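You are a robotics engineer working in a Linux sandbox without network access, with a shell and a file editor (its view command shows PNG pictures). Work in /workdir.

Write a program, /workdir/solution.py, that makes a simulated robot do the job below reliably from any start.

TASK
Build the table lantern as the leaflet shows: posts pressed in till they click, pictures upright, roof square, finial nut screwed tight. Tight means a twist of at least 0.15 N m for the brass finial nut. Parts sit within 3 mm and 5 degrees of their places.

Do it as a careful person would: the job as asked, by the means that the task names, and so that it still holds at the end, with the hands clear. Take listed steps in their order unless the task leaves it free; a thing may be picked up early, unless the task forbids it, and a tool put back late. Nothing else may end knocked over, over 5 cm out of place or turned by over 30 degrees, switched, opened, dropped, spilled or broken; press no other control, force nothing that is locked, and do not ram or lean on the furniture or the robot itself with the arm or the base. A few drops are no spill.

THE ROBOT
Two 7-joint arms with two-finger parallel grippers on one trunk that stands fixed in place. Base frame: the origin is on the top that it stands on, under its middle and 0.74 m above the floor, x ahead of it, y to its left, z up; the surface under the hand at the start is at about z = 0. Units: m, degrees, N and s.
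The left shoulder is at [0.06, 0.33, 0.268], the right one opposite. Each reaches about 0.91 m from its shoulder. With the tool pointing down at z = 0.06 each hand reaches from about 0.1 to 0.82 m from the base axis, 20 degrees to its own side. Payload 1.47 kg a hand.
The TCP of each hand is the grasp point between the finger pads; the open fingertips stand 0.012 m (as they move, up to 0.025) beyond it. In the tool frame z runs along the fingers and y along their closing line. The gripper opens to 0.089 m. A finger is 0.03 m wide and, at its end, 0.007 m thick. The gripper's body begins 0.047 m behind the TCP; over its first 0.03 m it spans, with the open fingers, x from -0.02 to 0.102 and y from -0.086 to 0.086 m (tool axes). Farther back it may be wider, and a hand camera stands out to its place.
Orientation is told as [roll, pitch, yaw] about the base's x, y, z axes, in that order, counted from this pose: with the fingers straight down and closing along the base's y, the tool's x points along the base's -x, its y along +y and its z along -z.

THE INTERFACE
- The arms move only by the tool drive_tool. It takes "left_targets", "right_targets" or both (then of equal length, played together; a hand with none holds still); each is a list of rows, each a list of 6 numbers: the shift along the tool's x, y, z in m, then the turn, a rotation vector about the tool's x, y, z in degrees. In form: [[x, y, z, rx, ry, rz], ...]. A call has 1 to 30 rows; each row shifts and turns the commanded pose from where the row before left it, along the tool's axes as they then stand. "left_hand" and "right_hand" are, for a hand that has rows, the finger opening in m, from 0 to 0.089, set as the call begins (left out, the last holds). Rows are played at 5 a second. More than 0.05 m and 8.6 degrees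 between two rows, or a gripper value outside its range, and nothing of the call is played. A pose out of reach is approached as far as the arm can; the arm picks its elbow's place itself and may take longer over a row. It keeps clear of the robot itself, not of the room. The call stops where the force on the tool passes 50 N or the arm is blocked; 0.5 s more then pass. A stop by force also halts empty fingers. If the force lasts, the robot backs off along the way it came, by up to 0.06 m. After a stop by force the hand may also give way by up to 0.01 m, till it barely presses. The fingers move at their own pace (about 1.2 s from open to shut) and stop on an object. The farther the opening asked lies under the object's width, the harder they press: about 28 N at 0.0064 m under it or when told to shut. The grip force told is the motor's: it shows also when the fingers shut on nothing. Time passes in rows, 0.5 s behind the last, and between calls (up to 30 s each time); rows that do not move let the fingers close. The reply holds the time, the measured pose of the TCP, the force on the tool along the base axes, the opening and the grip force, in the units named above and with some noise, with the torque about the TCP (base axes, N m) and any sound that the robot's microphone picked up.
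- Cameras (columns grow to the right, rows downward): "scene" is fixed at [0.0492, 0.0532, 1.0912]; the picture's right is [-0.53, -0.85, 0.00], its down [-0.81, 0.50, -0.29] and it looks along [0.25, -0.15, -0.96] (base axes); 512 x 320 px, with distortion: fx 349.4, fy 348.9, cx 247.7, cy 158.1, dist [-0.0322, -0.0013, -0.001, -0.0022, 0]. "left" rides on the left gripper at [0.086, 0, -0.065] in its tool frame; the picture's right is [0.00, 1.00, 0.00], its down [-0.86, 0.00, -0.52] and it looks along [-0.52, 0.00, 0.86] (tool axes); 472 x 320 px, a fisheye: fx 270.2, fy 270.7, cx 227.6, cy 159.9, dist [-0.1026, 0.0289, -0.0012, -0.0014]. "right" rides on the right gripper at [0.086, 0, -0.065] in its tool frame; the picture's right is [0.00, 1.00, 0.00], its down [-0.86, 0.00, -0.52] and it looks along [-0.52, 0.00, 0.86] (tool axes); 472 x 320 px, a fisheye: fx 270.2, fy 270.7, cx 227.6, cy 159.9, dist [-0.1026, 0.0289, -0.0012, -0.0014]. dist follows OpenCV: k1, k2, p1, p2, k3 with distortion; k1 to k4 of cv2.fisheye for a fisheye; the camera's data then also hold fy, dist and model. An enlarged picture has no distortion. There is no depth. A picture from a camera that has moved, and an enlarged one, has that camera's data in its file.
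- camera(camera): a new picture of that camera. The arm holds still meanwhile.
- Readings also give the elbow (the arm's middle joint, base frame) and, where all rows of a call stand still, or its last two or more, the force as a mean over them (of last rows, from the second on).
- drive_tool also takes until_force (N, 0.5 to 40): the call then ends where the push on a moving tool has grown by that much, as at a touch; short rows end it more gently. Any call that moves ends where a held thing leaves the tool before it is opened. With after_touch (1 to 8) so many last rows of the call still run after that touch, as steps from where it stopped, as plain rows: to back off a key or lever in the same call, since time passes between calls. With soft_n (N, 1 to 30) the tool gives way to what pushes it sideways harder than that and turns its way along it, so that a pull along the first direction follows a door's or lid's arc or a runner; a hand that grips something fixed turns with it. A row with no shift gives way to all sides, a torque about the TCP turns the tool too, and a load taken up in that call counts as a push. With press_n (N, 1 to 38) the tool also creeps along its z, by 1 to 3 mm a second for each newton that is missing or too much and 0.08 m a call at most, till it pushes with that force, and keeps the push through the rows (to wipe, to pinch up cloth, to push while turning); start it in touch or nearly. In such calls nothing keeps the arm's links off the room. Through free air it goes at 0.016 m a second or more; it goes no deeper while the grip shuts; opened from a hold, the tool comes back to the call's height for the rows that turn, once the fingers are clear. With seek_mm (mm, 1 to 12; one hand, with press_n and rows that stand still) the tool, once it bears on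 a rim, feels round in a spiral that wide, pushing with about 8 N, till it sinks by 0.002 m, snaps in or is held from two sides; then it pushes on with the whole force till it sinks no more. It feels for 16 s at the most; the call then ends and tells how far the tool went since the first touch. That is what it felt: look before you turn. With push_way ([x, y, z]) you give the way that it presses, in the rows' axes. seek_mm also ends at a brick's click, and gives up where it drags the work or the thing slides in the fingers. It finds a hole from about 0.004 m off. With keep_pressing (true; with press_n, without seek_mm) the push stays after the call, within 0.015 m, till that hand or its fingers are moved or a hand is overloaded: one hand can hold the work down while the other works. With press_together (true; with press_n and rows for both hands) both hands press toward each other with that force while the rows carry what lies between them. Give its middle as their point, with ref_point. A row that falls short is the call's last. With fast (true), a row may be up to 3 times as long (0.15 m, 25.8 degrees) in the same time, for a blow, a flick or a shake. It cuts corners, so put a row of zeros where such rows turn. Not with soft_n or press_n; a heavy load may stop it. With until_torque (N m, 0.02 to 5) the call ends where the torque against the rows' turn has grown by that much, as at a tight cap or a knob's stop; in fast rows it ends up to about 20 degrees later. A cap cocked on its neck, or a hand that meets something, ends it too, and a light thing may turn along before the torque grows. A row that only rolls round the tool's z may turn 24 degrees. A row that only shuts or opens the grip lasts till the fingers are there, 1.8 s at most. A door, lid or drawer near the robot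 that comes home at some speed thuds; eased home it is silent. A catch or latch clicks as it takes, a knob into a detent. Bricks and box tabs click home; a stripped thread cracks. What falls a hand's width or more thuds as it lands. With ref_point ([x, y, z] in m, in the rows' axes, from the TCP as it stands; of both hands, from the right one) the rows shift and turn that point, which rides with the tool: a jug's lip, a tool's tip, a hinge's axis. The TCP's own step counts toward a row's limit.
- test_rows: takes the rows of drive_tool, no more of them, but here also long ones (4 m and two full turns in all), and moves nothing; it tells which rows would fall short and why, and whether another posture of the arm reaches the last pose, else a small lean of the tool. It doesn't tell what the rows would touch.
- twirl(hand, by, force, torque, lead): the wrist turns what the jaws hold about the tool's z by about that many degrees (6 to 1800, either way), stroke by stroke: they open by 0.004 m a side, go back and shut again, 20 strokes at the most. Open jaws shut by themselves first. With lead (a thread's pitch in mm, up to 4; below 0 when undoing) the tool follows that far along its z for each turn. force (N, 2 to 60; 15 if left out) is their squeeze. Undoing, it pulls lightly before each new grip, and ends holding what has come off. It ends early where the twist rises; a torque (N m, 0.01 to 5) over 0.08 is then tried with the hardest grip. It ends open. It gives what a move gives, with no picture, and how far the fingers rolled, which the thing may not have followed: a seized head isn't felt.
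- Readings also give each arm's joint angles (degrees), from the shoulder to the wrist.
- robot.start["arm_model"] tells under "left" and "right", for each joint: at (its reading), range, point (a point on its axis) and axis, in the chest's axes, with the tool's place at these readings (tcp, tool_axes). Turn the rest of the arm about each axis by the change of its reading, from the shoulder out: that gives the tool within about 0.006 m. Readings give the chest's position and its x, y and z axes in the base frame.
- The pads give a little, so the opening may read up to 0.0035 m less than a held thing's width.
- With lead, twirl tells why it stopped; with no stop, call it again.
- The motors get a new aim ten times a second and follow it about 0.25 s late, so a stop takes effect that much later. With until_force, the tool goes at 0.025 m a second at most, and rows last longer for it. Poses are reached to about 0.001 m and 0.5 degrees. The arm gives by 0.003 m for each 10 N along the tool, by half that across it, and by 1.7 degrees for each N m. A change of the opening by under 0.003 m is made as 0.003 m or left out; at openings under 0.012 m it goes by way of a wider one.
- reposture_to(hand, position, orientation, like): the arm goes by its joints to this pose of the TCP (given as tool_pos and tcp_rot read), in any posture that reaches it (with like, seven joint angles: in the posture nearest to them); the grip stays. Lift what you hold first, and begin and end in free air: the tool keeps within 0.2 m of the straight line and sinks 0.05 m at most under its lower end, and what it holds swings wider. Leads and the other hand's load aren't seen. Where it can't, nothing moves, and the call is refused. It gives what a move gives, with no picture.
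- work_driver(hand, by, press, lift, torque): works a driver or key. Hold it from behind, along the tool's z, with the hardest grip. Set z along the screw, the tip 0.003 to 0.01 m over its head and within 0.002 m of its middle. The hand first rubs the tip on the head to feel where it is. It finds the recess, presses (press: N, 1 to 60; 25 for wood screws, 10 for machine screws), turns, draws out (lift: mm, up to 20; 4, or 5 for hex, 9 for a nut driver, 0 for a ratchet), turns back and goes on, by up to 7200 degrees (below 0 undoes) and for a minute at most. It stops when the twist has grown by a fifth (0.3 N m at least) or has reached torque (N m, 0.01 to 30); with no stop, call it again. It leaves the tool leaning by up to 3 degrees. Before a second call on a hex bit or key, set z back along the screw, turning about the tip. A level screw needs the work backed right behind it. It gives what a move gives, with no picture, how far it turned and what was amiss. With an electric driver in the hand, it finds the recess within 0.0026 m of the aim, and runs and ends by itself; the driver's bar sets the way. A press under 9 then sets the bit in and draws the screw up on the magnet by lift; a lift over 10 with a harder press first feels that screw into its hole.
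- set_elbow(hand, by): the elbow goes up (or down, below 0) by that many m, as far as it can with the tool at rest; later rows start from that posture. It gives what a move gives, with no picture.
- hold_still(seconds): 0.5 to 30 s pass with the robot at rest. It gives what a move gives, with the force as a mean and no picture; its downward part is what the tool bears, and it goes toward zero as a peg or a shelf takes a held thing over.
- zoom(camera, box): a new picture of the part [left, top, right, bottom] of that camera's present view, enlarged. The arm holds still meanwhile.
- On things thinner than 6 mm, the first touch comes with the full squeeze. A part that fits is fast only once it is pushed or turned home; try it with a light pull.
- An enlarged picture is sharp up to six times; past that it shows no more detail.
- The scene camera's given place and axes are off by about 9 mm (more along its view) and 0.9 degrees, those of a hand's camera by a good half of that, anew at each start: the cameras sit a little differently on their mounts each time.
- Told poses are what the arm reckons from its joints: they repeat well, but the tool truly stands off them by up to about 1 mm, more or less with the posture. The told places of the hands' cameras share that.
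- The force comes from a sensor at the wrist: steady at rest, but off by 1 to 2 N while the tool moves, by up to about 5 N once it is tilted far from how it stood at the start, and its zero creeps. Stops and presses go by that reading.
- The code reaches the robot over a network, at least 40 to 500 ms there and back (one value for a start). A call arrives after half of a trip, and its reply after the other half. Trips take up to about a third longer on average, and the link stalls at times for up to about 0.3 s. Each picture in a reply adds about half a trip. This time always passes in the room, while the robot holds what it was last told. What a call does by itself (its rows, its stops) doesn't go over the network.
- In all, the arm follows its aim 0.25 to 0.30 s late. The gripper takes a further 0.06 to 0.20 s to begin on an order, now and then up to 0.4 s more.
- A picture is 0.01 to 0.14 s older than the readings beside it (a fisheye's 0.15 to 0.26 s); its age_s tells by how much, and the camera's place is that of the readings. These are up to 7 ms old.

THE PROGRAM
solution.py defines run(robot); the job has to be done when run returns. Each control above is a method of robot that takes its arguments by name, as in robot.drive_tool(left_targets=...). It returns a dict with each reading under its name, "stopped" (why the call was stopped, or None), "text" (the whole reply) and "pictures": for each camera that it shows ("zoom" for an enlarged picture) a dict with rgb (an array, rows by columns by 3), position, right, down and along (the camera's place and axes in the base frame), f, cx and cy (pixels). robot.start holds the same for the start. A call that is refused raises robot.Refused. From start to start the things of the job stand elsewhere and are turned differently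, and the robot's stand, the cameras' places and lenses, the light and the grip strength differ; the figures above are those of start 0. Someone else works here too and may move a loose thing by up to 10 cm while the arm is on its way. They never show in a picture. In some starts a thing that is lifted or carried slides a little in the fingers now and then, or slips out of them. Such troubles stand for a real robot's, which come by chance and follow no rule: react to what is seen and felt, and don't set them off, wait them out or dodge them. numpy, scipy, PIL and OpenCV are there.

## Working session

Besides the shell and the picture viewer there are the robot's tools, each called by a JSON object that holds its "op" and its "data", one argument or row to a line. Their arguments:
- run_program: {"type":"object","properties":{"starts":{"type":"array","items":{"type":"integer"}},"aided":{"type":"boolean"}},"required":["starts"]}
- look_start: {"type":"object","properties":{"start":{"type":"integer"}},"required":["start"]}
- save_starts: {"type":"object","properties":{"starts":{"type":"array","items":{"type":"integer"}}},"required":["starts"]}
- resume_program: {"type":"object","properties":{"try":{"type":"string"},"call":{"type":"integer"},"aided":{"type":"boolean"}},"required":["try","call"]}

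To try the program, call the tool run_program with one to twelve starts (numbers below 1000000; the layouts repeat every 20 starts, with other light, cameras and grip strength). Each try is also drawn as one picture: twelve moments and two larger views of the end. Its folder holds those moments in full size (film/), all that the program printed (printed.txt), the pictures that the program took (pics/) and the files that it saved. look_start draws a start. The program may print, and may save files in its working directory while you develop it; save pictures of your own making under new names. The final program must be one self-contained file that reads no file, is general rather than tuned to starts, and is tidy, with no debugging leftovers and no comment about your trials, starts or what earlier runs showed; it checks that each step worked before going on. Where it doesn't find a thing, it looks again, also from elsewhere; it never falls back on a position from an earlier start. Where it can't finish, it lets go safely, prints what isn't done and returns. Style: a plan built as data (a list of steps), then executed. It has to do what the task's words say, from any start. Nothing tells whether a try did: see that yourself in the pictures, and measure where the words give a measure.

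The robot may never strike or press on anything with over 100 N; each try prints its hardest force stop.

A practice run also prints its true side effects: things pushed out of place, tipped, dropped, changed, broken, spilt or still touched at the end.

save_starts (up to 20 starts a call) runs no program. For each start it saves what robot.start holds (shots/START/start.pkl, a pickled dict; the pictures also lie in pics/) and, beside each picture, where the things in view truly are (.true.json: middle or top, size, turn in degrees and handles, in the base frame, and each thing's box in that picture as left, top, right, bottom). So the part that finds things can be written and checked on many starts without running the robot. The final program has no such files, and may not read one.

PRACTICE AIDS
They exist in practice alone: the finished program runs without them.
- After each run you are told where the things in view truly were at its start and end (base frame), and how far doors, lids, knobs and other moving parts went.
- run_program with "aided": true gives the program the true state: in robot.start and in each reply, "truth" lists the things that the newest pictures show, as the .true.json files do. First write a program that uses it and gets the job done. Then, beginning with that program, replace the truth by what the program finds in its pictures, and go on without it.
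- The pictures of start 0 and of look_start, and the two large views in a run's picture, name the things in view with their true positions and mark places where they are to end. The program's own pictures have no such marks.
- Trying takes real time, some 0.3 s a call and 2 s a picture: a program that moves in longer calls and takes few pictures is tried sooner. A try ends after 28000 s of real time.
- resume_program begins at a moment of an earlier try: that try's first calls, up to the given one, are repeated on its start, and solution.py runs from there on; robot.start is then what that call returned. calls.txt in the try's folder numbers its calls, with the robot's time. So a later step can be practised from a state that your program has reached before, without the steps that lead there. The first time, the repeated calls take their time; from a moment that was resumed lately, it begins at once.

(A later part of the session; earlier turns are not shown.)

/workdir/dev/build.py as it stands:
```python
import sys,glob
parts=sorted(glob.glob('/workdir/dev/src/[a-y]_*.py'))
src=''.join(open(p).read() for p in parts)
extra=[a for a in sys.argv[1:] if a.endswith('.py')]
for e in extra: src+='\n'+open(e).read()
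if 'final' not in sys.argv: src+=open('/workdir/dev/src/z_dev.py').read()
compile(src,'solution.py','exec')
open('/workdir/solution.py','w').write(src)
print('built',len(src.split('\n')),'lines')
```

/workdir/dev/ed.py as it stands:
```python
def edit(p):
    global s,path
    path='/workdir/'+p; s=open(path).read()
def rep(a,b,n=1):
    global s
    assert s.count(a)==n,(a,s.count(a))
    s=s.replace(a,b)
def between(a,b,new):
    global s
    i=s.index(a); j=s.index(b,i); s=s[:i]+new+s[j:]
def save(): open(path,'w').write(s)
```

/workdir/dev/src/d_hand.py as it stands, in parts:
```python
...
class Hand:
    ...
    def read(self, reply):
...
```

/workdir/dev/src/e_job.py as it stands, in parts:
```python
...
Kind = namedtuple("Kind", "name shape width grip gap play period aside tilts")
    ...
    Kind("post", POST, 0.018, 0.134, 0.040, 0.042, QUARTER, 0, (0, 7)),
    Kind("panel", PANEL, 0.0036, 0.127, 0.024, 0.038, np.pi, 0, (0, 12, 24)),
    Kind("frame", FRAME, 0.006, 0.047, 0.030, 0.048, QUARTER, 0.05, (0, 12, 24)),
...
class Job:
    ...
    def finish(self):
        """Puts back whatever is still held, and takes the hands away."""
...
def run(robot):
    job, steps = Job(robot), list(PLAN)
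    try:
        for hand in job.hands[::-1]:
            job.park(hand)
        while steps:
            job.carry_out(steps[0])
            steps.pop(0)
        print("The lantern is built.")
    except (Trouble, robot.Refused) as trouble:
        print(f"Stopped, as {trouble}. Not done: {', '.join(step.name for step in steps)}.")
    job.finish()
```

```bash
cd /workdir; grep -l "Traceback" runs/*/printed.txt runs/*/dev.txt 2>/dev/null | head; grep -h "REFUSED" runs/0[23-4]*/dev.txt | cut -c1-200 | sort | uniq -c | sort -rn | head; echo; for r in 029 032 033 036 038 039 040; do grep -h -E "^(socket|candle|post|panel|top frame|roof|finial nut)[ 0-9]*:" runs/${r}_*/dev.txt; done | sed -E 's/ [0-9]:/:/' | sort | uniq -c | sort -rn; echo; grep -h "passed\|50 N" runs/040_start304/dev.txt | cut -c1-400 | head
```

```text
runs/009_start0/printed.txt
      2    REFUSED reposture_to it found no way there; nothing moved

      7 panel: no panel is within reach
      6 post: the post is not where it was
      5 socket: the fingers did not close on the socket
      4 finial nut: the lantern's base was not found
      3 socket: the socket is not where it was
      3 roof: the right hand lost its load
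      3 roof: no roof is within reach
      3 post: the left hand did not get where it was sent
      2 top frame: the right hand lost its load
      2 top frame: the fingers did not close on the frame
      2 socket: the fingers met something on the way to the socket
      2 post: the post was not found
      1 socket: the right hand lost its load
      1 roof: the roof slipped out of the fingers
      1 post: the post 4 does not go in
      1 finial nut: the right hand lost its load
      1 finial nut: the right hand did not get where it was sent
      1 finial nut: the lantern is not where it was
      1 candle: the candle is not where it was

  #91 196s drive r16  p=[234.6,-137.1,45.1] r=[0.0,-1.0,-135.4] F=[-2.1,0.5,0.6] T=[0.07,-0.01,0.01] o=15.6 g=0.1 J=[8,-23,49,168,34,32,-20] stops so far: 1,the hardest at 50 N / stopped in row 4 (right hand): the force on the tool passed its limit at 50 N (the readings are from after the stop); the commanded pose is now the measured one
  #92 197s drive r1  p=[232.9,-137.8,45.3] r=[0.0,-0.8,-135.4] F=[-1.0,1.8,0.4] T=[0.06,-0.01,0.02] o=15.6 g=0.1 J=[8,-24,49,169,34,33,-20] stops so far: 1,the hardest at 50 N
  #93 198s drive r3  p=[231.8,-138.6,105.1] r=[0.0,-0.8,-135.5] F=[0.1,-0.4,-0.2] T=[0.04,0.0,0.0] o=15.9 g=0.1 J=[12,-39,40,166,32,51,-20] stops so far: 1,the hardest at 50 N
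  #94 204s drive r21  p=[273.5,-582.3,380.2] r=[0.1,0.0,126.4] F=[0.1,-0.2,-0.1] T=[0.02,0.01,-0.01] o=15.9 g=0.1 J=[-42,-28,-6,118,-3,90,7] stops so far: 1,the hardest at 50 N
  #95 205s drive l2 left_hand=0.04 p=[271.7,582.8,380.1] r=[-0.1,0.0,-164.9] F=[0.0,0.1,0.2] T=[0.0,-0.01,0.0] o=39.6 g=0.1 J=[-49,-28,-1,118,0,90,-34] stops so far: 1,the hardest at 50 N
  #97 210s drive l17 left_hand=0.04 p=[371.0,129.7,248.6] r=[0.2,-0.1,109.1] F=[-0.4,0.1,0.1] T=[-0.01,-0.05,0.0] o=39.6 g=0.1 J=[-8,-25,35,133,15,69,-51] stops so far: 1,the hardest at 50 N
  #99 212s drive l2 until_force=6 p=[371.1,130.3,208.9] r=[0.2,-0.2,109.1] F=[0.0,-0.2,0.4] T=[0.03,-0.01,0.0] o=39.6 g=0.0 J=[-9,-23,38,138,16,62,-52] stops so far: 1,the hardest at 50 N
  #100 216s drive l4 until_force=6 p=[371.0,130.3,141.7] r=[0.2,-0.1,109.1] F=[-0.1,-0.2,0.1] T=[0.03,-0.03,0.0] o=39.6 g=0.1 J=[-10,-16,42,144,14,48,-49] stops so far: 1,the hardest at 50 N
  #101 217s drive l2 left_hand=0.0 p=[371.0,130.3,141.3] r=[0.0,-0.2,109.4] F=[0.0,0.1,0.3] T=[-0.01,-0.01,0.0] o=18.0 g=28.2 J=[-10,-16,42,145,14,48,-49] stops so far: 1,the hardest at 50 N
  #102 222s drive l18  p=[394.4,-7.5,141.3] r=[-0.2,-0.3,107.1] F=[-1.0,2.1,0.4] T=[0.21,0.04,0.0] o=18.0 g=28.0 J=[-6,12,53,123,-13,51,-18] stops so far: 1,the hardest at 50 N
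```

```bash
cd /workdir; for r in 029 032 033 036 038 039 040; do grep -E "^(socket|candle|post|panel|top frame|roof|finial nut)[ 0-9]*:" runs/${r}_*/dev.txt; done | sed 's#runs/##; s#/dev.txt##' | uniq -c
```

```text
      1 029_start65:top frame: the fingers did not close on the frame
      1 029_start69:socket: the fingers met something on the way to the socket
      1 029_start95:socket: the fingers did not close on the socket
      1 032_start51:post 4: the post 4 does not go in
      1 032_start51:finial nut: the right hand did not get where it was sent
      1 032_start74:top frame: the right hand lost its load
      1 032_start74:roof: the right hand lost its load
      1 032_start92:socket: the socket is not where it was
      1 032_start93:socket: the fingers did not close on the socket
      1 033_start200:socket: the fingers did not close on the socket
      1 033_start200:candle: the candle is not where it was
      1 033_start209:socket: the fingers did not close on the socket
      1 033_start216:top frame: the fingers did not close on the frame
      1 036_start260:finial nut: the right hand lost its load
      1 036_start261:socket: the right hand lost its load
      1 036_start272:socket: the socket is not where it was
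      1 036_start272:socket: the fingers did not close on the socket
      1 036_start275:finial nut: the lantern is not where it was
      4 036_start275:finial nut: the lantern's base was not found
      1 036_start277:roof: the right hand lost its load
      1 039_start301:socket: the fingers met something on the way to the socket
      2 039_start301:post 1: the post was not found
      1 039_start301:post 3: the post is not where it was
      4 039_start301:post 4: the post is not where it was
      1 039_start301:roof: the roof slipped out of the fingers
      3 039_start301:roof: no roof is within reach
      1 039_start303:top frame: the right hand lost its load
      3 040_start308:post 4: the left hand did not get where it was sent
      1 040_start310:post 3: the post is not where it was
      1 040_start310:roof: the right hand lost its load
      1 040_start311:socket: the socket is not where it was
      7 040_start311:panel 3: no panel is within reach
```

```bash
cd /workdir; awk '/=== REAL/{f=1} f' runs/040_start310/dev.txt | awk '/STEP post 3/{f=1} /STEP post 4/{f=0} f' | cut -c1-200 | grep -v " drive " | head -40; grep -A12 "=== REAL" runs/040_start310/dev.txt | head -3 >/dev/null;  awk '/=== REAL/{f=1} f' runs/040_start310/dev.txt | grep " find "| head -12
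```

```text
STEP post 3
    chose right [327.9 197.8 145.0 | [-0. 15.] yaw -96.9] pen 0.007 polar [  0.59 159.97] room 15.8 cost 38.9
    fit 334 POST [326.0 207.0 8.0 | [0. 0.] yaw -94.6] d=[-8.9 -3.   0. ] [0.  0.  2.3] score 0.33 n 94
post 3: the post is not where it was
=== state r334 at call 334
  #336 860s set_e r0 by=0.3 p=[270.8,-582.8,380.0] r=[0.0,0.0,151.0] F=[0.3,-0.5,0.2] T=[0.08,0.07,0.01] o=40.0 g=0.1 J=[-22,-30,-20,118,-10,91,-10] right hand out of reach,approached as far as the ar
    find BASE+SOCK+CAND+POST 1 1.58 [1.6] [263.9 -139.7 0.0 | [0. 0.] yaw 87.8] moved 1
    find LEAFLET 1 1.64 [1.6] [655.9 -198.0 0.0 | [0. 0.] yaw 0.1] moved 2
    find PANEL 5 1.58 [0.8 1.8 1.6 1.8 1.7] [408.7 -331.3 0.0 | [0. 0.] yaw 84.3] moved 1
    find POST 3 1.26 [0.8 1.4 1.3] [324.9 170.0 0.0 | [0. 0.] yaw -98.8] moved 2
    find FRAME 1 1.86 [1.9] [204.2 -555.3 0.0 | [0. 0.] yaw 35.4] moved 0
    find ROOF 1 1.65 [1.6] [540.8 -532.4 0.0 | [0. 0.] yaw -24.7] moved 0
    find NUT 1 1.76 [1.8] [444.9 202.3 0.0 | [0. 0.] yaw 0.0] moved 0
  #362 937s set_e l0 by=0.3 p=[338.4,238.0,408.7] r=[-0.1,19.9,155.6] F=[0.5,0.4,-0.1] T=[-0.04,0.07,0.0] o=88.3 g=0.1 J=[-8,-52,12,132,18,81,-24] left hand out of reach,approached as far as the arm c
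    chose left [326.9 200.8 142.0 | [0. 0.] yaw 81.2] pen 0 polar [  0.3  107.08] room 8.4 cost 38.7
    fit 366 POST [328.2 212.0 8.0 | [0. 0.] yaw -97.0] d=[-11.2  -0.4   0. ] [0.  0.  1.7] score 0.52 n 98
    fit 373 POST [311.2 -196.9 78.8 | [0.  2.5] yaw 87.9] d=[ 0.5  0.1 18.5] [-0.   2.6  0. ] score 0.50 n 106
    fit 373 POST [310.9 -210.4 79.3 | [0.  9.8] yaw 87.9] d=[ 4.  -0.1 17.2] [-0.   9.9  0. ] score 0.88 n 106
    in hand moved [19.  -0.  -1.5] [ 0.   9.9 -0. ]
    fit 374 BASE+SOCK+CAND+POST [263.8 -139.8 0.0 | [0. 0.] yaw 87.6] d=[-0.2  0.1  0. ] [ 0.   0.  -0.3] score 0.83 n 155
    touch [0.4 0.7 1.2 | [ 0.2 -0.1] yaw -0.2]
    touch [2.7 1.5 -15.4 | [ 0.4 -0.6] yaw -0.2]
=== state s5 at call 380
    find BASE 1 1.31 [1.3] [263.8 -136.0 0.0 | [0. 0.] yaw 87.0] moved 297
    find LEAFLET 1 1.61 [1.6] [656.7 -200.1 0.0 | [0. 0.] yaw 0.0] moved 687
    find PANEL 5 1.16 [0.8 1.6 1.8 1.2 1.5] [408.6 -331.8 0.0 | [0. 0.] yaw -96.7] moved 526
    find POST 5 1.27 [0.7 1.3 1.3 1.3 1.5] [327.2 169.6 0.0 | [0. 0.] yaw -96.9] moved 369
    find FRAME 1 1.84 [1.8] [204.6 -555.6 0.0 | [0. 0.] yaw 35.4] moved 592
    find ROOF 1 1.70 [1.7] [540.8 -532.5 0.0 | [0. 0.] yaw -24.7] moved 759
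    find CANDLE 1 1.68 [1.7] [98.8 104.7 0.0 | [0. 0.] yaw 0.0] moved 144
    find SOCKET 1 1.67 [1.7] [408.8 63.1 0.0 | [0. 0.] yaw 0.0] moved 414
    find NUT 1 1.79 [1.8] [444.8 202.0 0.0 | [0. 0.] yaw 0.0] moved 488
    find BASE+SOCK+CAND+POST 1 1.58 [1.6] [263.9 -139.7 0.0 | [0. 0.] yaw 87.8] moved 1
    find LEAFLET 1 1.64 [1.6] [655.9 -198.0 0.0 | [0. 0.] yaw 0.1] moved 2
    find PANEL 5 1.58 [0.8 1.8 1.6 1.8 1.7] [408.7 -331.3 0.0 | [0. 0.] yaw 84.3] moved 1
```

```bash
cd /workdir; cp -r dev/src dev/src_v10; python3 - <<'E'
exec(open('dev/ed.py').read())
edit('dev/src/e_job.py')
rep('Kind("panel", PANEL, 0.0036, 0.127, 0.024,','Kind("panel", PANEL, 0.0036, 0.127, 0.020,')
rep('''        print(f"Stopped, as {trouble}. Not done: {', '.join(step.name for step in steps)}.")
    job.finish()''','''        print(f"Stopped, as {trouble}. Not done: {', '.join(step.name for step in steps)}.")
    with contextlib.suppress(Trouble, robot.Refused):
        job.finish()''')
save()
E
python3 dev/build.py final; python3 -m pyflakes solution.py 2>/dev/null; awk 'length>130' solution.py | wc -l; tail -20 solution.py
```

```text
built 1554 lines
1
      for k in range(4)],
    Step("top frame", KINDS["frame"], flat(z=0.170), 0.013, 0.004, settle),
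    Step("roof", KINDS["roof"], flat(z=0.186), 0.056, 0.004, settle),
    Step("finial nut", KINDS["nut"], flat(z=0.230), 0.012, 0.009, screw),
]


def run(robot):
    job, steps = Job(robot), list(PLAN)
    try:
        for hand in job.hands[::-1]:
            job.park(hand)
        while steps:
            job.carry_out(steps[0])
            steps.pop(0)
        print("The lantern is built.")
    except (Trouble, robot.Refused) as trouble:
        print(f"Stopped, as {trouble}. Not done: {', '.join(step.name for step in steps)}.")
    with contextlib.suppress(Trouble, robot.Refused):
        job.finish()
```

{"op": "run_program", "data": {
  "starts": [1000,1001,1002,1003,1004,1005,1006,1007]
}}

```text
start 1000: the program ran to its end; ended at 768 s after 310 calls; force stops 0; side effects: none; picture: runs/041_start1000/film.png
truly, at the start (base frame, m): lantern base middle [0.31, -0.115, 0.015], turned -53.0 degrees; painted panel middle [0.257, -0.303, 0.076], turned -92.0 degrees; painted panel middle [0.301, -0.304, 0.076], turned -92.0 degrees; painted panel middle [0.349, -0.306, 0.076], turned -92.0 degrees; painted panel middle [0.397, -0.307, 0.076], turned -92.0 degrees; brass candle socket middle [0.498, -0.036, 0.017], turned 4.0 degrees; battery candle middle [0.488, 0.114, 0.04], turned -23.0 degrees; lantern top frame middle [0.193, -0.49, 0.036], turned -171.0 degrees; lantern roof middle [0.457, -0.538, 0.022], turned -109.0 degrees; lantern post middle [0.37, 0.244, 0.092], turned -79.0 degrees; lantern post middle [0.379, 0.195, 0.092], turned -79.0 degrees; lantern post middle [0.389, 0.146, 0.092], turned -79.0 degrees; lantern post middle [0.399, 0.097, 0.092], turned -79.0 degrees; brass finial nut middle [0.212, 0.21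, 0.015], turned -138.0 degrees; post holder middle [0.384, 0.171, 0.011], turned -79.0 degrees; panel holder middle [0.327, -0.305, 0.015], turned -92.0 degrees
truly, at the end (base frame, m): lantern base middle [0.311, -0.115, 0.015], turned -52.0 degrees; painted panel middle [0.281, -0.075, 0.1], turned -142.0 degrees; painted panel middle [0.271, -0.145, 0.1], turned -52.0 degrees; painted panel middle [0.341, -0.154, 0.1], turned -143.0 degrees; painted panel middle [0.351, -0.084, 0.1], turned -52.0 degrees; brass candle socket middle [0.311, -0.115, 0.031], turned -3.0 degrees; battery candle middle [0.311, -0.115, 0.059], turned -15.0 degrees; lantern top frame middle [0.311, -0.115, 0.206], turned -52.0 degrees; lantern roof middle [0.31, -0.115, 0.208], turned -52.0 degrees; lantern post middle [0.24, -0.106, 0.1], turned -142.0 degrees; lantern post middle [0.32, -0.045, 0.1], turned -142.0 degrees; lantern post middle [0.381, -0.124, 0.1], turned -143.0 degrees; lantern post middle [0.301, -0.185, 0.1], turned -143.0 degrees; brass finial nut middle [0.311, -0.115, 0.245], turned -178.0 degrees
The lantern is built.

start 1001: the program ran to its end; ended at 795 s after 303 calls; force stops 0; side effects: none; picture: runs/041_start1001/film.png
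truly, at the start (base frame, m): lantern base middle [0.414, -0.15, 0.015], turned 124.0 degrees; painted panel middle [0.238, -0.329, 0.076], turned -90.0 degrees; painted panel middle [0.282, -0.329, 0.076], turned -90.0 degrees; painted panel middle [0.33, -0.329, 0.076], turned -90.0 degrees; painted panel middle [0.378, -0.329, 0.076], turned -90.0 degrees; brass candle socket middle [0.243, -0.222, 0.017], turned -66.0 degrees; battery candle middle [0.503, 0.024, 0.04], turned -121.0 degrees; lantern top frame middle [0.338, -0.557, 0.036], turned -175.0 degrees; lantern roof middle [0.545, -0.512, 0.022], turned 51.0 degrees; lantern post middle [0.4, 0.19, 0.092], turned -102.0 degrees; lantern post middle [0.39, 0.141, 0.092], turned -102.0 degrees; lantern post middle [0.38, 0.092, 0.092], turned -102.0 degrees; lantern post middle [0.37, 0.043, 0.092], turned -102.0 degrees; brass finial nut middle [0.142, -0.082, 0.015], turned -127.0 degrees; leaflet middle [0.652, -0.164, 0.133], turned -91.0 degrees; panel holder middle [0.308, -0.329, 0.015], turned -90.0 degrees
truly, at the end (base frame, m): lantern base middle [0.415, -0.15, 0.015], turned 124.0 degrees; painted panel middle [0.374, -0.178, 0.1], turned -56.0 degrees; painted panel middle [0.387, -0.108, 0.1], turned 34.0 degrees; painted panel middle [0.443, -0.191, 0.1], turned -146.0 degrees; painted panel middle [0.456, -0.121, 0.1], turned -56.0 degrees; brass candle socket middle [0.416, -0.15, 0.031], turned -76.0 degrees; battery candle middle [0.416, -0.15, 0.059], turned -131.0 degrees; lantern top frame middle [0.415, -0.15, 0.206], turned -145.0 degrees; lantern roof middle [0.415, -0.15, 0.208], turned 125.0 degrees; lantern post middle [0.345, -0.137, 0.1], turned -146.0 degrees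; lantern post middle [0.428, -0.081, 0.1], turned -145.0 degrees; lantern post middle [0.484, -0.163, 0.1], turned -145.0 degrees; lantern post middle [0.401, -0.219, 0.1], turned -146.0 degrees; brass finial nut middle [0.415, -0.15, 0.245], turned 173.0 degrees; red tape gun middle [0.284, 0.834, 0.029], turned 10.0 degrees; panel holder middle [0.308, -0.329, 0.015], turned -90.0 degrees
The lantern is built.

start 1002: the program ran to its end; ended at 818 s after 303 calls; force stops 0; side effects: none; picture: runs/041_start1002/film.png
truly, at the start (base frame, m): lantern base middle [0.343, -0.06, 0.015], turned -86.0 degrees; painted panel middle [0.227, -0.251, 0.076], turned -96.0 degrees; painted panel middle [0.271, -0.256, 0.076], turned -96.0 degrees; painted panel middle [0.319, -0.261, 0.076], turned -96.0 degrees; painted panel middle [0.366, -0.266, 0.076], turned -96.0 degrees; brass candle socket middle [0.127, 0.18, 0.017], turned -43.0 degrees; battery candle middle [0.442, -0.193, 0.04], turned -90.0 degrees; lantern top frame middle [0.249, -0.447, 0.036], turned 160.0 degrees; lantern roof middle [0.565, -0.435, 0.022], turned -126.0 degrees; lantern post middle [0.423, 0.258, 0.092], turned -61.0 degrees; lantern post middle [0.448, 0.214, 0.092], turned -61.0 degrees; lantern post middle [0.472, 0.17, 0.092], turned -61.0 degrees; lantern post middle [0.497, 0.127, 0.092], turned -61.0 degrees; brass finial nut middle [0.428, 0.378, 0.015], turned -27.0 degrees; post holder middle [0.46, 0.192, 0.011], turned -61.0 degrees; leaflet middle [0.654, -0.05, 0.133], turned -90.0 degrees
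truly, at the end (base frame, m): lantern base middle [0.343, -0.06, 0.015], turned -86.0 degrees; painted panel middle [0.339, -0.011, 0.1], turned -176.0 degrees; painted panel middle [0.393, -0.056, 0.1], turned -85.0 degrees; painted panel middle [0.293, -0.064, 0.1], turned -86.0 degrees; painted panel middle [0.346, -0.111, 0.1], turned -176.0 degrees; brass candle socket middle [0.343, -0.06, 0.031], turned -24.0 degrees; battery candle middle [0.342, -0.06, 0.059], turned -71.0 degrees; lantern top frame middle [0.343, -0.06, 0.206], turned -85.0 degrees; lantern roof middle [0.343, -0.06, 0.208], turned -85.0 degrees; lantern post middle [0.297, -0.114, 0.1], turned -85.0 degrees; lantern post middle [0.289, -0.014, 0.1], turned -86.0 degrees; lantern post middle [0.389, -0.007, 0.1], turned 4.0 degrees; lantern post middle [0.396, -0.106, 0.1], turned -86.0 degrees; brass finial nut middle [0.343, -0.06, 0.245], turned -119.0 degrees
The lantern is built.

start 1003: the program ran to its end; ended at 771 s after 303 calls; force stops 0; side effects: none; picture: runs/041_start1003/film.png
truly, at the start (base frame, m): lantern base middle [0.284, -0.016, 0.015], turned -130.0 degrees; painted panel middle [0.231, -0.211, 0.076], turned -90.0 degrees; painted panel middle [0.275, -0.211, 0.076], turned -90.0 degrees; painted panel middle [0.323, -0.211, 0.076], turned -90.0 degrees; painted panel middle [0.371, -0.211, 0.076], turned -90.0 degrees; brass candle socket middle [0.38, 0.204, 0.017], turned 70.0 degrees; battery candle middle [0.304, 0.338, 0.04], turned -99.0 degrees; lantern top frame middle [0.297, -0.44, 0.036], turned 104.0 degrees; lantern roof middle [0.603, -0.381, 0.022], turned 5.0 degrees; lantern post middle [0.496, 0.263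, 0.092], turned -100.0 degrees; lantern post middle [0.487, 0.214, 0.092], turned -100.0 degrees; lantern post middle [0.479, 0.165, 0.092], turned -100.0 degrees; lantern post middle [0.47, 0.116, 0.092], turned -100.0 degrees; brass finial nut middle [0.123, 0.125, 0.015], turned 123.0 degrees; post holder middle [0.483, 0.19, 0.011], turned -100.0 degrees; leaflet middle [0.654, 0.0, 0.133], turned -90.0 degrees
truly, at the end (base frame, m): lantern base middle [0.285, -0.017, 0.015], turned -130.0 degrees; painted panel middle [0.317, 0.022, 0.1], turned -40.0 degrees; painted panel middle [0.247, 0.015, 0.1], turned -130.0 degrees; painted panel middle [0.253, -0.055, 0.1], turned -40.0 degrees; painted panel middle [0.323, -0.049, 0.1], turned -130.0 degrees; brass candle socket middle [0.286, -0.017, 0.031], turned 46.0 degrees; battery candle middle [0.285, -0.017, 0.059], turned -153.0 degrees; lantern top frame middle [0.285, -0.017, 0.206], turned 140.0 degrees; lantern roof middle [0.286, -0.017, 0.208], turned 50.0 degrees; lantern post middle [0.214, -0.023, 0.1], turned -130.0 degrees; lantern post middle [0.279, 0.054, 0.1], turned -40.0 degrees; lantern post middle [0.355, -0.011, 0.1], turned -40.0 degrees; lantern post middle [0.291, -0.087, 0.1], turned -130.0 degrees; brass finial nut middle [0.285, -0.017, 0.245], turned 110.0 degrees
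The lantern is built.

start 1004: the program ran to its end; ended at 811 s after 308 calls; force stops 0; side effects: none; picture: runs/041_start1004/film.png
truly, at the start (base frame, m): lantern base middle [0.221, -0.143, 0.015], turned 86.0 degrees; painted panel middle [0.279, -0.298, 0.076], turned -89.0 degrees; painted panel middle [0.323, -0.297, 0.076], turned -89.0 degrees; painted panel middle [0.371, -0.296, 0.076], turned -89.0 degrees; painted panel middle [0.419, -0.295, 0.076], turned -89.0 degrees; brass candle socket middle [0.407, 0.002, 0.017], turned 75.0 degrees; battery candle middle [0.176, 0.155, 0.04], turned 156.0 degrees; lantern top frame middle [0.329, -0.454, 0.036], turned -64.0 degrees; lantern roof middle [0.586, -0.539, 0.022], turned 150.0 degrees; lantern post middle [0.338, 0.224, 0.092], turned -71.0 degrees; lantern post middle [0.354, 0.177, 0.092], turned -71.0 degrees; lantern post middle [0.371, 0.13, 0.092], turned -71.0 degrees; lantern post middle [0.387, 0.082, 0.092], turned -71.0 degrees; brass finial nut middle [0.478, -0.045, 0.015], turned -167.0 degrees; post holder middle [0.363, 0.153, 0.011], turned -71.0 degrees; panel holder middle [0.349, -0.296, 0.015], turned -89.0 degrees
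truly, at the end (base frame, m): lantern base middle [0.221, -0.143, 0.015], turned 86.0 degrees; painted panel middle [0.225, -0.093, 0.1], turned -4.0 degrees; painted panel middle [0.218, -0.192, 0.1], turned -4.0 degrees; painted panel middle [0.271, -0.146, 0.1], turned -94.0 degrees; painted panel middle [0.172, -0.14, 0.1], turned 86.0 degrees; brass candle socket middle [0.222, -0.143, 0.031], turned 86.0 degrees; battery candle middle [0.222, -0.143, 0.059], turned 166.0 degrees; lantern top frame middle [0.221, -0.143, 0.206], turned 87.0 degrees; lantern roof middle [0.221, -0.144, 0.208], turned -94.0 degrees; lantern post middle [0.274, -0.096, 0.1], turned 176.0 degrees; lantern post middle [0.175, -0.089, 0.1], turned 176.0 degrees; lantern post middle [0.268, -0.196, 0.1], turned -94.0 degrees; lantern post middle [0.168, -0.189, 0.1], turned -94.0 degrees; brass finial nut middle [0.221, -0.143, 0.245], turned -169.0 degrees
The lantern is built.

start 1005: the program ran to its end; ended at 780 s after 305 calls; force stops 0; side effects: none; picture: runs/041_start1005/film.png
truly, at the start (base frame, m): lantern base middle [0.257, -0.114, 0.015], turned -179.0 degrees; painted panel middle [0.359, -0.289, 0.076], turned -83.0 degrees; painted panel middle [0.403, -0.284, 0.076], turned -83.0 degrees; painted panel middle [0.45, -0.278, 0.076], turned -83.0 degrees; painted panel middle [0.498, -0.271, 0.076], turned -83.0 degrees; brass candle socket middle [0.459, -0.013, 0.017], turned 112.0 degrees; battery candle middle [0.351, 0.303, 0.04], turned 64.0 degrees; lantern top frame middle [0.178, -0.466, 0.036], turned 4.0 degrees; lantern roof middle [0.437, -0.54, 0.022], turned 134.0 degrees; lantern post middle [0.281, 0.155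, 0.092], turned -56.0 degrees; lantern post middle [0.309, 0.114, 0.092], turned -56.0 degrees; lantern post middle [0.337, 0.072, 0.092], turned -56.0 degrees; lantern post middle [0.365, 0.031, 0.092], turned -56.0 degrees; brass finial nut middle [0.452, 0.214, 0.015], turned -115.0 degrees; panel holder middle [0.429, -0.28, 0.015], turned -83.0 degrees; leaflet middle [0.648, -0.127, 0.133], turned -90.0 degrees
truly, at the end (base frame, m): lantern base middle [0.257, -0.114, 0.015], turned -179.0 degrees; painted panel middle [0.208, -0.115, 0.1], turned -89.0 degrees; painted panel middle [0.258, -0.163, 0.1], turned 1.0 degrees; painted panel middle [0.307, -0.113, 0.1], turned -89.0 degrees; painted panel middle [0.257, -0.063, 0.1], turned 1.0 degrees; brass candle socket middle [0.258, -0.114, 0.031], turned 98.0 degrees; battery candle middle [0.259, -0.114, 0.059], turned 6.0 degrees; lantern top frame middle [0.257, -0.114, 0.206], turned 91.0 degrees; lantern roof middle [0.258, -0.115, 0.208], turned -179.0 degrees; lantern post middle [0.206, -0.065, 0.1], turned -89.0 degrees; lantern post middle [0.306, -0.063, 0.1], turned -89.0 degrees; lantern post middle [0.308, -0.163, 0.1], turned -89.0 degrees; lantern post middle [0.208, -0.165, 0.1], turned 1.0 degrees; brass finial nut middle [0.257, -0.114, 0.245], turned -179.0 degrees
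The lantern is built.

start 1006: the program ran to its end; ended at 808 s after 344 calls; force stops 0; side effects: none; picture: runs/041_start1006/film.png
truly, at the start (base frame, m): lantern base middle [0.271, -0.053, 0.015], turned 136.0 degrees; painted panel middle [0.188, -0.253, 0.076], turned -82.0 degrees; painted panel middle [0.232, -0.247, 0.076], turned -82.0 degrees; painted panel middle [0.279, -0.24, 0.076], turned -82.0 degrees; painted panel middle [0.327, -0.233, 0.076], turned -82.0 degrees; brass candle socket middle [0.513, 0.253, 0.017], turned -6.0 degrees; battery candle middle [0.296, 0.092, 0.04], turned 105.0 degrees; lantern top frame middle [0.326, -0.456, 0.036], turned 74.0 degrees; lantern roof middle [0.546, -0.442, 0.022], turned -108.0 degrees; lantern post middle [0.43, 0.245, 0.092], turned -90.0 degrees; lantern post middle [0.43, 0.195, 0.092], turned -90.0 degrees; lantern post middle [0.43, 0.145, 0.092], turned -90.0 degrees; lantern post middle [0.43, 0.095, 0.092], turned -90.0 degrees; brass finial nut middle [0.292, 0.209, 0.015], turned -143.0 degrees; leaflet middle [0.623, -0.06, 0.133], turned -93.0 degrees; panel holder middle [0.257, -0.243, 0.015], turned -82.0 degrees
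truly, at the end (base frame, m): lantern base middle [0.271, -0.053, 0.015], turned 136.0 degrees; painted panel middle [0.188, -0.253, 0.076], turned -82.0 degrees; painted panel middle [0.232, -0.247, 0.076], turned -82.0 degrees; painted panel middle [0.279, -0.24, 0.076], turned -82.0 degrees; painted panel middle [0.327, -0.233, 0.076], turned -82.0 degrees; brass candle socket middle [0.271, -0.053, 0.031], turned -95.0 degrees; battery candle middle [0.272, -0.053, 0.059], turned 91.0 degrees; lantern top frame middle [0.326, -0.456, 0.036], turned 74.0 degrees; lantern roof middle [0.546, -0.442, 0.022], turned -108.0 degrees; lantern post middle [0.43, 0.245, 0.092], turned -90.0 degrees; lantern post middle [0.201, -0.054, 0.1], turned -134.0 degrees; lantern post middle [0.272, -0.123, 0.1], turned -134.0 degrees; lantern post middle [0.327, -0.035, 0.039], turned 86.0 degrees; brass finial nut middle [0.292, 0.209, 0.015], turned -143.0 degrees
post 3: the post is not where it was
post 3: no post is within reach
post 3: the post was not found
post 3: the post was not found
post 3: the post was not found
post 3: the post was not found
Stopped, as the post was not found. Not done: post 3, post 4, panel 1, panel 2, panel 3, panel 4, top frame, roof, finial nut.

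start 1007: the program ran to its end; ended at 768 s after 302 calls; force stops 0; side effects: none; picture: runs/041_start1007/film.png
truly, at the start (base frame, m): lantern base middle [0.19, -0.06, 0.015], turned 54.0 degrees; painted panel middle [0.204, -0.312, 0.076], turned -91.0 degrees; painted panel middle [0.248, -0.313, 0.076], turned -91.0 degrees; painted panel middle [0.296, -0.314, 0.076], turned -91.0 degrees; painted panel middle [0.344, -0.315, 0.076], turned -91.0 degrees; brass candle socket middle [0.135, 0.238, 0.017], turned 9.0 degrees; battery candle middle [0.257, 0.179, 0.04], turned 30.0 degrees; lantern top frame middle [0.207, -0.513, 0.036], turned 28.0 degrees; lantern roof middle [0.42, -0.506, 0.022], turned 34.0 degrees; lantern post middle [0.36, 0.24, 0.092], turned -101.0 degrees; lantern post middle [0.351, 0.191, 0.092], turned -101.0 degrees; lantern post middle [0.341, 0.142, 0.092], turned -101.0 degrees; lantern post middle [0.332, 0.093, 0.092], turned -101.0 degrees; brass finial nut middle [0.425, -0.006, 0.015], turned -96.0 degrees; post holder middle [0.346, 0.167, 0.011], turned -101.0 degrees; panel holder middle [0.274, -0.313, 0.015], turned -91.0 degrees
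truly, at the end (base frame, m): lantern base middle [0.19, -0.06, 0.015], turned 54.0 degrees; painted panel middle [0.23, -0.089, 0.1], turned -126.0 degrees; painted panel middle [0.161, -0.1, 0.1], turned -36.0 degrees; painted panel middle [0.219, -0.02, 0.1], turned -36.0 degrees; painted panel middle [0.149, -0.031, 0.1], turned -126.0 degrees; brass candle socket middle [0.191, -0.06, 0.031], turned 27.0 degrees; battery candle middle [0.191, -0.061, 0.059], turned 9.0 degrees; lantern top frame middle [0.19, -0.06, 0.206], turned 144.0 degrees; lantern roof middle [0.19, -0.061, 0.208], turned -126.0 degrees; lantern post middle [0.26, -0.05, 0.1], turned -126.0 degrees; lantern post middle [0.201, -0.13, 0.1], turned -36.0 degrees; lantern post middle [0.179, 0.01, 0.1], turned -126.0 degrees; lantern post middle [0.12, -0.071, 0.1], turned -126.0 degrees; brass finial nut middle [0.19, -0.06, 0.245], turned -90.0 degrees
The lantern is built.
```

```bash
cd /workdir; ls runs/041_start1006 runs/041_start1006/film; ls runs/041_start1006/pics | wc -l; cat runs/041_start1006/printed.txt; sed -n 85,135p runs/041_start1006/calls.txt | cut -c1-260
```

```text
runs/041_start1006:
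calls.txt
film
film.png
pics
printed.txt
solution.py

runs/041_start1006/film:
00_0s.png
01_25s.png
02_50s.png
03_84s.png
04_140s.png
05_180s.png
06_229s.png
07_286s.png
08_358s.png
09_518s.png
10_664s.png
11_808s.png
162
post 3: the post is not where it was
post 3: no post is within reach
post 3: the post was not found
post 3: the post was not found
post 3: the post was not found
post 3: the post was not found
Stopped, as the post was not found. Not done: post 3, post 4, panel 1, panel 2, panel 3, panel 4, top frame, roof, finial nut.
85 182.4 s drive_tool
86 184.2 s drive_tool
87 184.3 s zoom
88 186.7 s set_elbow
89 192.4 s drive_tool
90 193.9 s drive_tool
91 194.1 s test_rows
92 198.3 s drive_tool
93 198.4 s zoom
94 201.1 s drive_tool
95 204.4 s drive_tool
96 206.0 s drive_tool
97 207.4 s drive_tool
98 207.6 s test_rows
99 212.8 s drive_tool
100 212.9 s zoom
101 213.5 s zoom
102 215.5 s drive_tool
103 217.4 s drive_tool
104 220.6 s drive_tool
105 222.0 s drive_tool
106 224.0 s drive_tool
107 226.2 s set_elbow
108 226.3 s test_rows
109 229.2 s drive_tool
110 229.2 s zoom
111 232.0 s drive_tool
112 235.3 s drive_tool
113 237.2 s drive_tool
114 238.6 s drive_tool
115 238.7 s test_rows
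116 243.9 s drive_tool
117 244.0 s zoom
118 244.8 s zoom
119 246.9 s drive_tool
120 248.3 s drive_tool
121 249.5 s drive_tool
122 250.5 s drive_tool
123 251.7 s drive_tool
124 252.7 s drive_tool
125 253.9 s drive_tool
126 254.9 s drive_tool
127 256.1 s drive_tool
128 257.1 s drive_tool
129 258.2 s drive_tool
130 259.2 s drive_tool
131 261.1 s drive_tool
132 264.7 s drive_tool
133 266.3 s drive_tool
134 268.2 s drive_tool
135 268.6 s test_rows
```

View /workdir/runs/041_start1006/film.png

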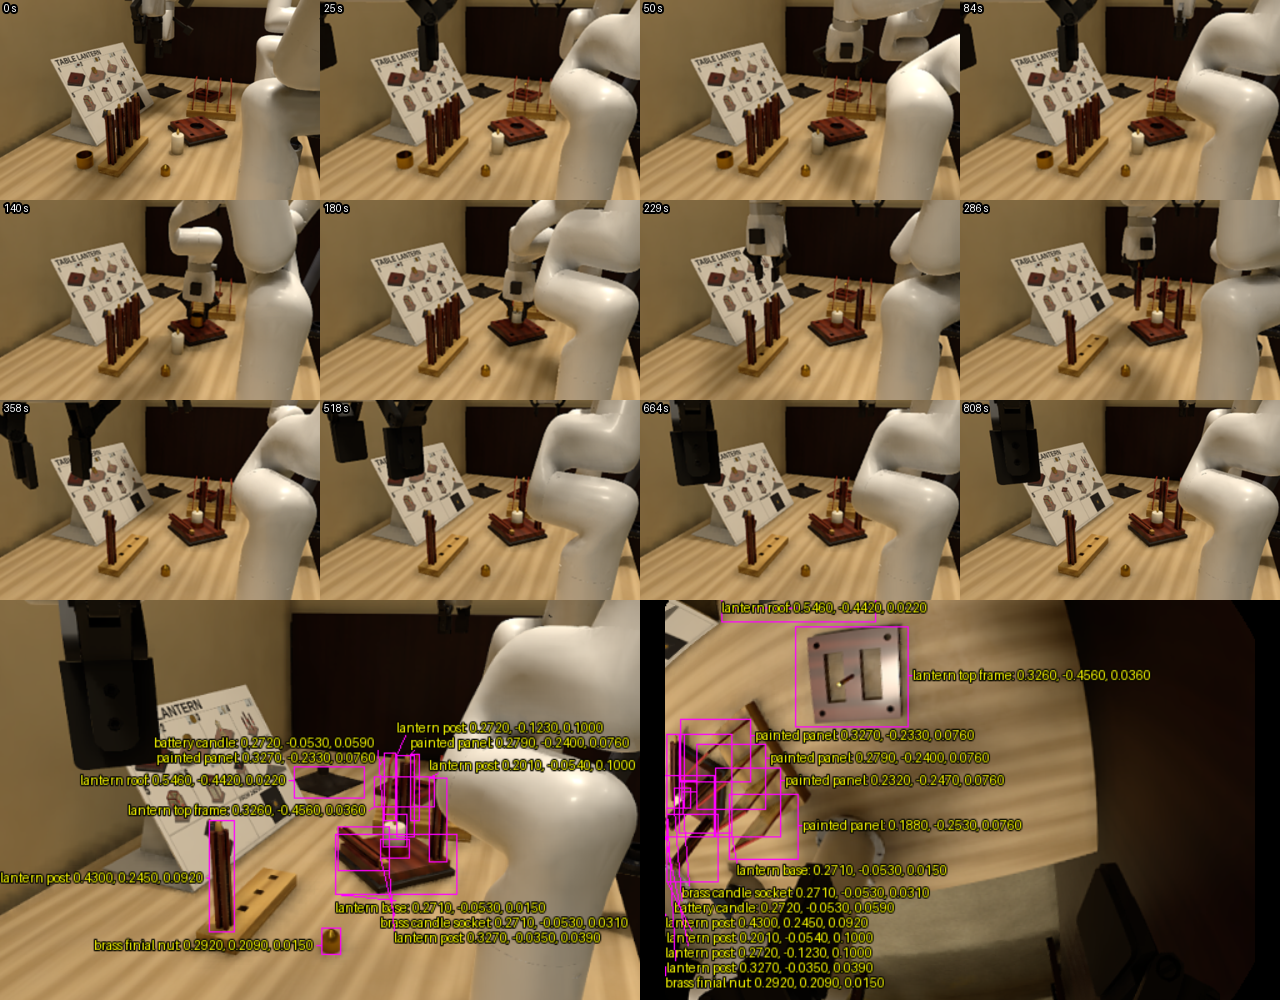

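```bash
cd /workdir; sed -n 135,185p runs/041_start1006/calls.txt | tr '\n' ';'; echo; ls runs/041_start1006/pics | grep png | sed -n 28,48p | tr '\n' ' '; python3 dev/build.py
```

```text
135 268.6 s test_rows;136 271.4 s drive_tool;137 271.5 s zoom;138 274.2 s drive_tool;139 277.5 s drive_tool;140 279.3 s drive_tool;141 280.7 s drive_tool;142 280.9 s test_rows;143 285.8 s drive_tool;144 285.8 s zoom;145 286.7 s zoom;146 289.0 s drive_tool;147 290.4 s drive_tool;148 291.7 s drive_tool;149 292.7 s drive_tool;150 293.8 s drive_tool;151 294.9 s drive_tool;152 296.1 s drive_tool;153 297.1 s drive_tool;154 298.3 s drive_tool;155 299.3 s drive_tool;156 300.5 s drive_tool;157 301.5 s drive_tool;158 302.8 s drive_tool;159 304.1 s drive_tool;160 305.1 s drive_tool;161 306.4 s drive_tool;162 307.6 s drive_tool;163 308.6 s drive_tool;164 309.9 s drive_tool;165 311.3 s drive_tool;166 312.3 s drive_tool;167 313.5 s drive_tool;168 314.9 s drive_tool;169 315.9 s drive_tool;170 317.1 s drive_tool;171 318.6 s drive_tool;172 323.4 s drive_tool;173 324.6 s drive_tool;174 329.4 s drive_tool;175 330.2 s drive_tool;176 334.1 s drive_tool;177 334.8 s drive_tool;178 337.2 s drive_tool;179 338.0 s drive_tool;180 339.4 s drive_tool;181 341.4 s drive_tool;182 341.7 s test_rows;183 346.2 s drive_tool;184 346.3 s zoom;185 352.6 s drive_tool;
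123_zoom.png 134_zoom.png 142_zoom.png 143_zoom.png 164_zoom.png 172_zoom.png 173_zoom.png 215_zoom.png 221_right.png 224_right.png 227_right.png 230_right.png 234_left.png 238_left.png 241_left.png 244_left.png 249_zoom.png 252_zoom.png 255_zoom.png 261_zoom.png 264_zoom.png built 1667 lines
```

{"op": "run_program", "data": {
  "starts": [1006],
  "aided": true
}}

```text
start 1006: the program ran to its end; ended at 720 s after 304 calls; force stops 0; side effects: none; picture: runs/042_start1006/film.png
truly, at the start (base frame, m): lantern base middle [0.271, -0.053, 0.015], turned 136.0 degrees; painted panel middle [0.188, -0.253, 0.076], turned -82.0 degrees; painted panel middle [0.232, -0.247, 0.076], turned -82.0 degrees; painted panel middle [0.279, -0.24, 0.076], turned -82.0 degrees; painted panel middle [0.327, -0.233, 0.076], turned -82.0 degrees; brass candle socket middle [0.513, 0.253, 0.017], turned -6.0 degrees; battery candle middle [0.296, 0.092, 0.04], turned 105.0 degrees; lantern top frame middle [0.326, -0.456, 0.036], turned 74.0 degrees; lantern roof middle [0.546, -0.442, 0.022], turned -108.0 degrees; lantern post middle [0.43, 0.245, 0.092], turned -90.0 degrees; lantern post middle [0.43, 0.195, 0.092], turned -90.0 degrees; lantern post middle [0.43, 0.145, 0.092], turned -90.0 degrees; lantern post middle [0.43, 0.095, 0.092], turned -90.0 degrees; brass finial nut middle [0.292, 0.209, 0.015], turned -143.0 degrees; leaflet middle [0.623, -0.06, 0.133], turned -93.0 degrees; panel holder middle [0.257, -0.243, 0.015], turned -82.0 degrees
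truly, at the end (base frame, m): lantern base middle [0.271, -0.053, 0.015], turned 136.0 degrees; painted panel middle [0.307, -0.087, 0.1], turned -134.0 degrees; painted panel middle [0.236, -0.088, 0.1], turned -44.0 degrees; painted panel middle [0.306, -0.017, 0.1], turned -44.0 degrees; painted panel middle [0.236, -0.018, 0.1], turned 46.0 degrees; brass candle socket middle [0.271, -0.053, 0.031], turned -96.0 degrees; battery candle middle [0.271, -0.053, 0.059], turned 91.0 degrees; lantern top frame middle [0.271, -0.052, 0.206], turned 137.0 degrees; lantern roof middle [0.271, -0.052, 0.208], turned -43.0 degrees; lantern post middle [0.27, 0.018, 0.1], turned -44.0 degrees; lantern post middle [0.2, -0.054, 0.1], turned -134.0 degrees; lantern post middle [0.272, -0.123, 0.1], turned -134.0 degrees; lantern post middle [0.342, -0.051, 0.1], turned -44.0 degrees; brass finial nut middle [0.271, -0.052, 0.245], turned 154.0 degrees
The lantern is built.
cpu 70
```

```bash
cd /workdir; awk '/STEP post 1/{f=1} /STEP panel 1/{f=0} f' runs/042_start1006/dev.txt | grep -E "touch|fit|chose|in hand|STEP|snap" | cut -c1-170; grep CAL runs/042_start1006/dev.txt; ls runs/041_start1006/pics | grep png | tr '\n' ' '
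```

```text
STEP post 1
    chose left [430.4 194.1 142.0 | [0. 0.] yaw 89.4] pen 0 polar [  0.39 109.52] room 12.6 cost 22.6
    fit 93 POST [430.5 195.6 8.0 | [0. 0.] yaw -90.7] d=[-1.4  0.1  0. ] [ 0.   0.  -0.1] score 0.78 n 96
    fit 100 POST [202.7 -53.7 77.2 | [-0.   0.1] yaw 45.5] d=[ 0.6 -1.3 19. ] [-0. -0. -0.] score 0.80 n 105
    in hand moved [-0.7 -0.6 -0.6] [0. 0. 0.]
    fit 101 BASE+SOCK+CAND [272.0 -52.4 -0.0 | [0. 0.] yaw 135.6] d=[-0.1 -0.1 -0. ] [0. 0. 0.] score 0.97 n 171
    touch [-0.4 0.8 1.8 | [ 0.  -0.2] yaw -0.1]
  #104 213s drive l21 until_force=19 p=[200.1,-53.9,136.4] r=[-0.4,0.2,45.5] F=[-0.3,0.2,0.6] T=[-0.11,-0.01,0.03] o=17.9 g=27.9 J=[0,-12,70,138,16,47,-77] heard: snap / 
    touch [1.3 1.3 -12.3 | [ 0.4 -0.2] yaw -0.1]
STEP post 2
    chose left [430.0 144.9 142.0 | [0. 0.] yaw 89.4] pen 0 polar [  0.41 115.95] room 13.4 cost 26.6
    fit 110 POST [430.7 146.2 8.0 | [0. 0.] yaw -92.5] d=[-1.3  0.6  0. ] [ 0.   0.  -1.8] score 0.78 n 100
    fit 117 POST [272.7 -124.7 77.6 | [-0.1  0.3] yaw 45.6] d=[-0.4 -0.7 18.5] [0.  0.2 0. ] score 0.66 n 103
    in hand moved [ 1.  -0.4 -0.6] [0. 0. 0.]
    fit 118 BASE+SOCK+CAND+POST [271.8 -52.2 -0.0 | [0. 0.] yaw 135.6] d=[ 0.3 -0.  -0. ] [0. 0. 0.] score 0.92 n 169
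    touch [-0.2 1.0 1.7 | [ 0.1 -0.1] yaw 0.0]
  #121 245s drive l21 until_force=19 p=[272.6,-123.3,136.6] r=[-0.3,0.3,45.6] F=[-0.9,-0.6,1.6] T=[-0.16,0.11,0.0] o=17.9 g=28.4 J=[38,13,29,118,-8,50,-64] heard: snap / 
    touch [1.7 1.4 -13.0 | [ 0.3 -0.3] yaw 0.0]
STEP post 3
    chose left [429.5 94.7 142.0 | [0. 0.] yaw 89.4] pen 0 polar [  0.44 121.86] room 96.3 cost 25.4
    fit 127 POST [430.6 95.4 8.0 | [0. 0.] yaw -90.8] d=[-0.7  1.1  0. ] [ 0.   0.  -0.2] score 0.86 n 99
    fit 134 POST [343.6 -50.9 77.9 | [-0.1  0.4] yaw 135.5] d=[ 0.4 -1.3 18.6] [-0.   0.2 -0. ] score 0.79 n 105
    in hand moved [ 0.1 -0.7 -0.6] [0. 0. 0.]
    fit 135 BASE+SOCK+CAND+POST [271.0 -51.8 -0.0 | [0. 0.] yaw 135.7] d=[ 0.9  0.3 -0. ] [0.  0.  0.1] score 0.90 n 164
    touch [1.5 0.1 2.0 | [ 0.2 -0.3] yaw -0.2]
  #138 275s drive l21 until_force=19 p=[344.6,-53.6,136.5] r=[0.0,0.6,135.7] F=[0.3,1.2,1.5] T=[-0.06,-0.02,0.03] o=17.9 g=28.4 J=[28,8,26,124,-5,48,13] heard: snap / sto
    touch [5.0 0.8 -12.9 | [-0.  -0.6] yaw 0.0]
STEP post 4
    chose left [430.6 243.6 142.0 | [0. 0.] yaw 179.4] pen 0 polar [  0.38 192.5 ] room 96.3 cost 20.9
    fit 144 POST [429.8 246.2 8.0 | [0. 0.] yaw -91.1] d=[-2.6 -0.9  0. ] [ 0.   0.  -0.5] score 0.83 n 98
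    fit 151 POST [269.4 18.1 77.4 | [ 0.3 -0. ] yaw -134.4] d=[ 0.  -1.1 19. ] [-0.  -0.1  0. ] score 0.88 n 105
    in hand moved [-0.3 -0.5 -0.7] [0. 0. 0.]
    fit 152 BASE+SOCK+CAND+POST [270.9 -52.6 -0.0 | [0. 0.] yaw 135.5] d=[-0.5  0.7 -0. ] [ 0.   0.  -0.1] score 0.87 n 162
    touch [0.5 0.4 2.0 | [ 0.1 -0.2] yaw 0.1]
    touch [-0.2 -0.2 -10.7 | [ 0.1 -0. ] yaw 0.2]
  #157 307s drive l21 until_force=19 p=[270.7,18.8,136.3] r=[-0.1,0.2,-134.1] F=[-0.8,7.5,2.4] T=[-0.1,0.07,-0.03] o=17.9 g=27.8 J=[10,-14,46,144,14,47,91] heard: snap / 
    touch [-0.9 -0.7 -12.4 | [0.2 0.1] yaw 0.4]
CAL left [-6.71  7.13  9.09] [-0.42  0.21 -0.87] [271.5 -51.9 0.0 | [0. 0.] yaw 135.5]
CAL right [-4.91 -0.95 -0.4 ] [-0.51 -0.15 -0.23] [271.0 -52.3 0.0 | [0. 0.] yaw 135.9]
000_left.png 000_right.png 000_scene.png 009_right.png 013_right.png 016_right.png 022_left.png 025_left.png 029_left.png 033_zoom.png 037_zoom.png 040_zoom.png 044_zoom.png 049_zoom.png 053_zoom.png 056_zoom.png 060_zoom.png 067_zoom.png 075_zoom.png 076_zoom.png 083_zoom.png 091_zoom.png 099_zoom.png 100_zoom.png 107_zoom.png 114_zoom.png 122_zoom.png 123_zoom.png 134_zoom.png 142_zoom.png 143_zoom.png 164_zoom.png 172_zoom.png 173_zoom.png 215_zoom.png 221_right.png 224_right.png 227_right.png 230_right.png 234_left.png 238_left.png 241_left.png 244_left.png 249_zoom.png 252_zoom.png 255_zoom.png 261_zoom.png 264_zoom.png 267_zoom.png 273_right.png 276_right.png 279_right.png 282_right.png 288_left.png 291_left.png 294_left.png 297_left.png 302_right.png 305_right.png 308_right.png 311_right.png 317_left.png 321_left.png 324_left.png 327_left.png 332_right.png 335_right.png 338_right.png 341_right.png 347_left.png 350_left.png 354_left.png 357_left.png 362_right.png 365_right.png 368_right.png 371_right.png 376_left.png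 379_left.png 382_left.png 385_left.png 
```

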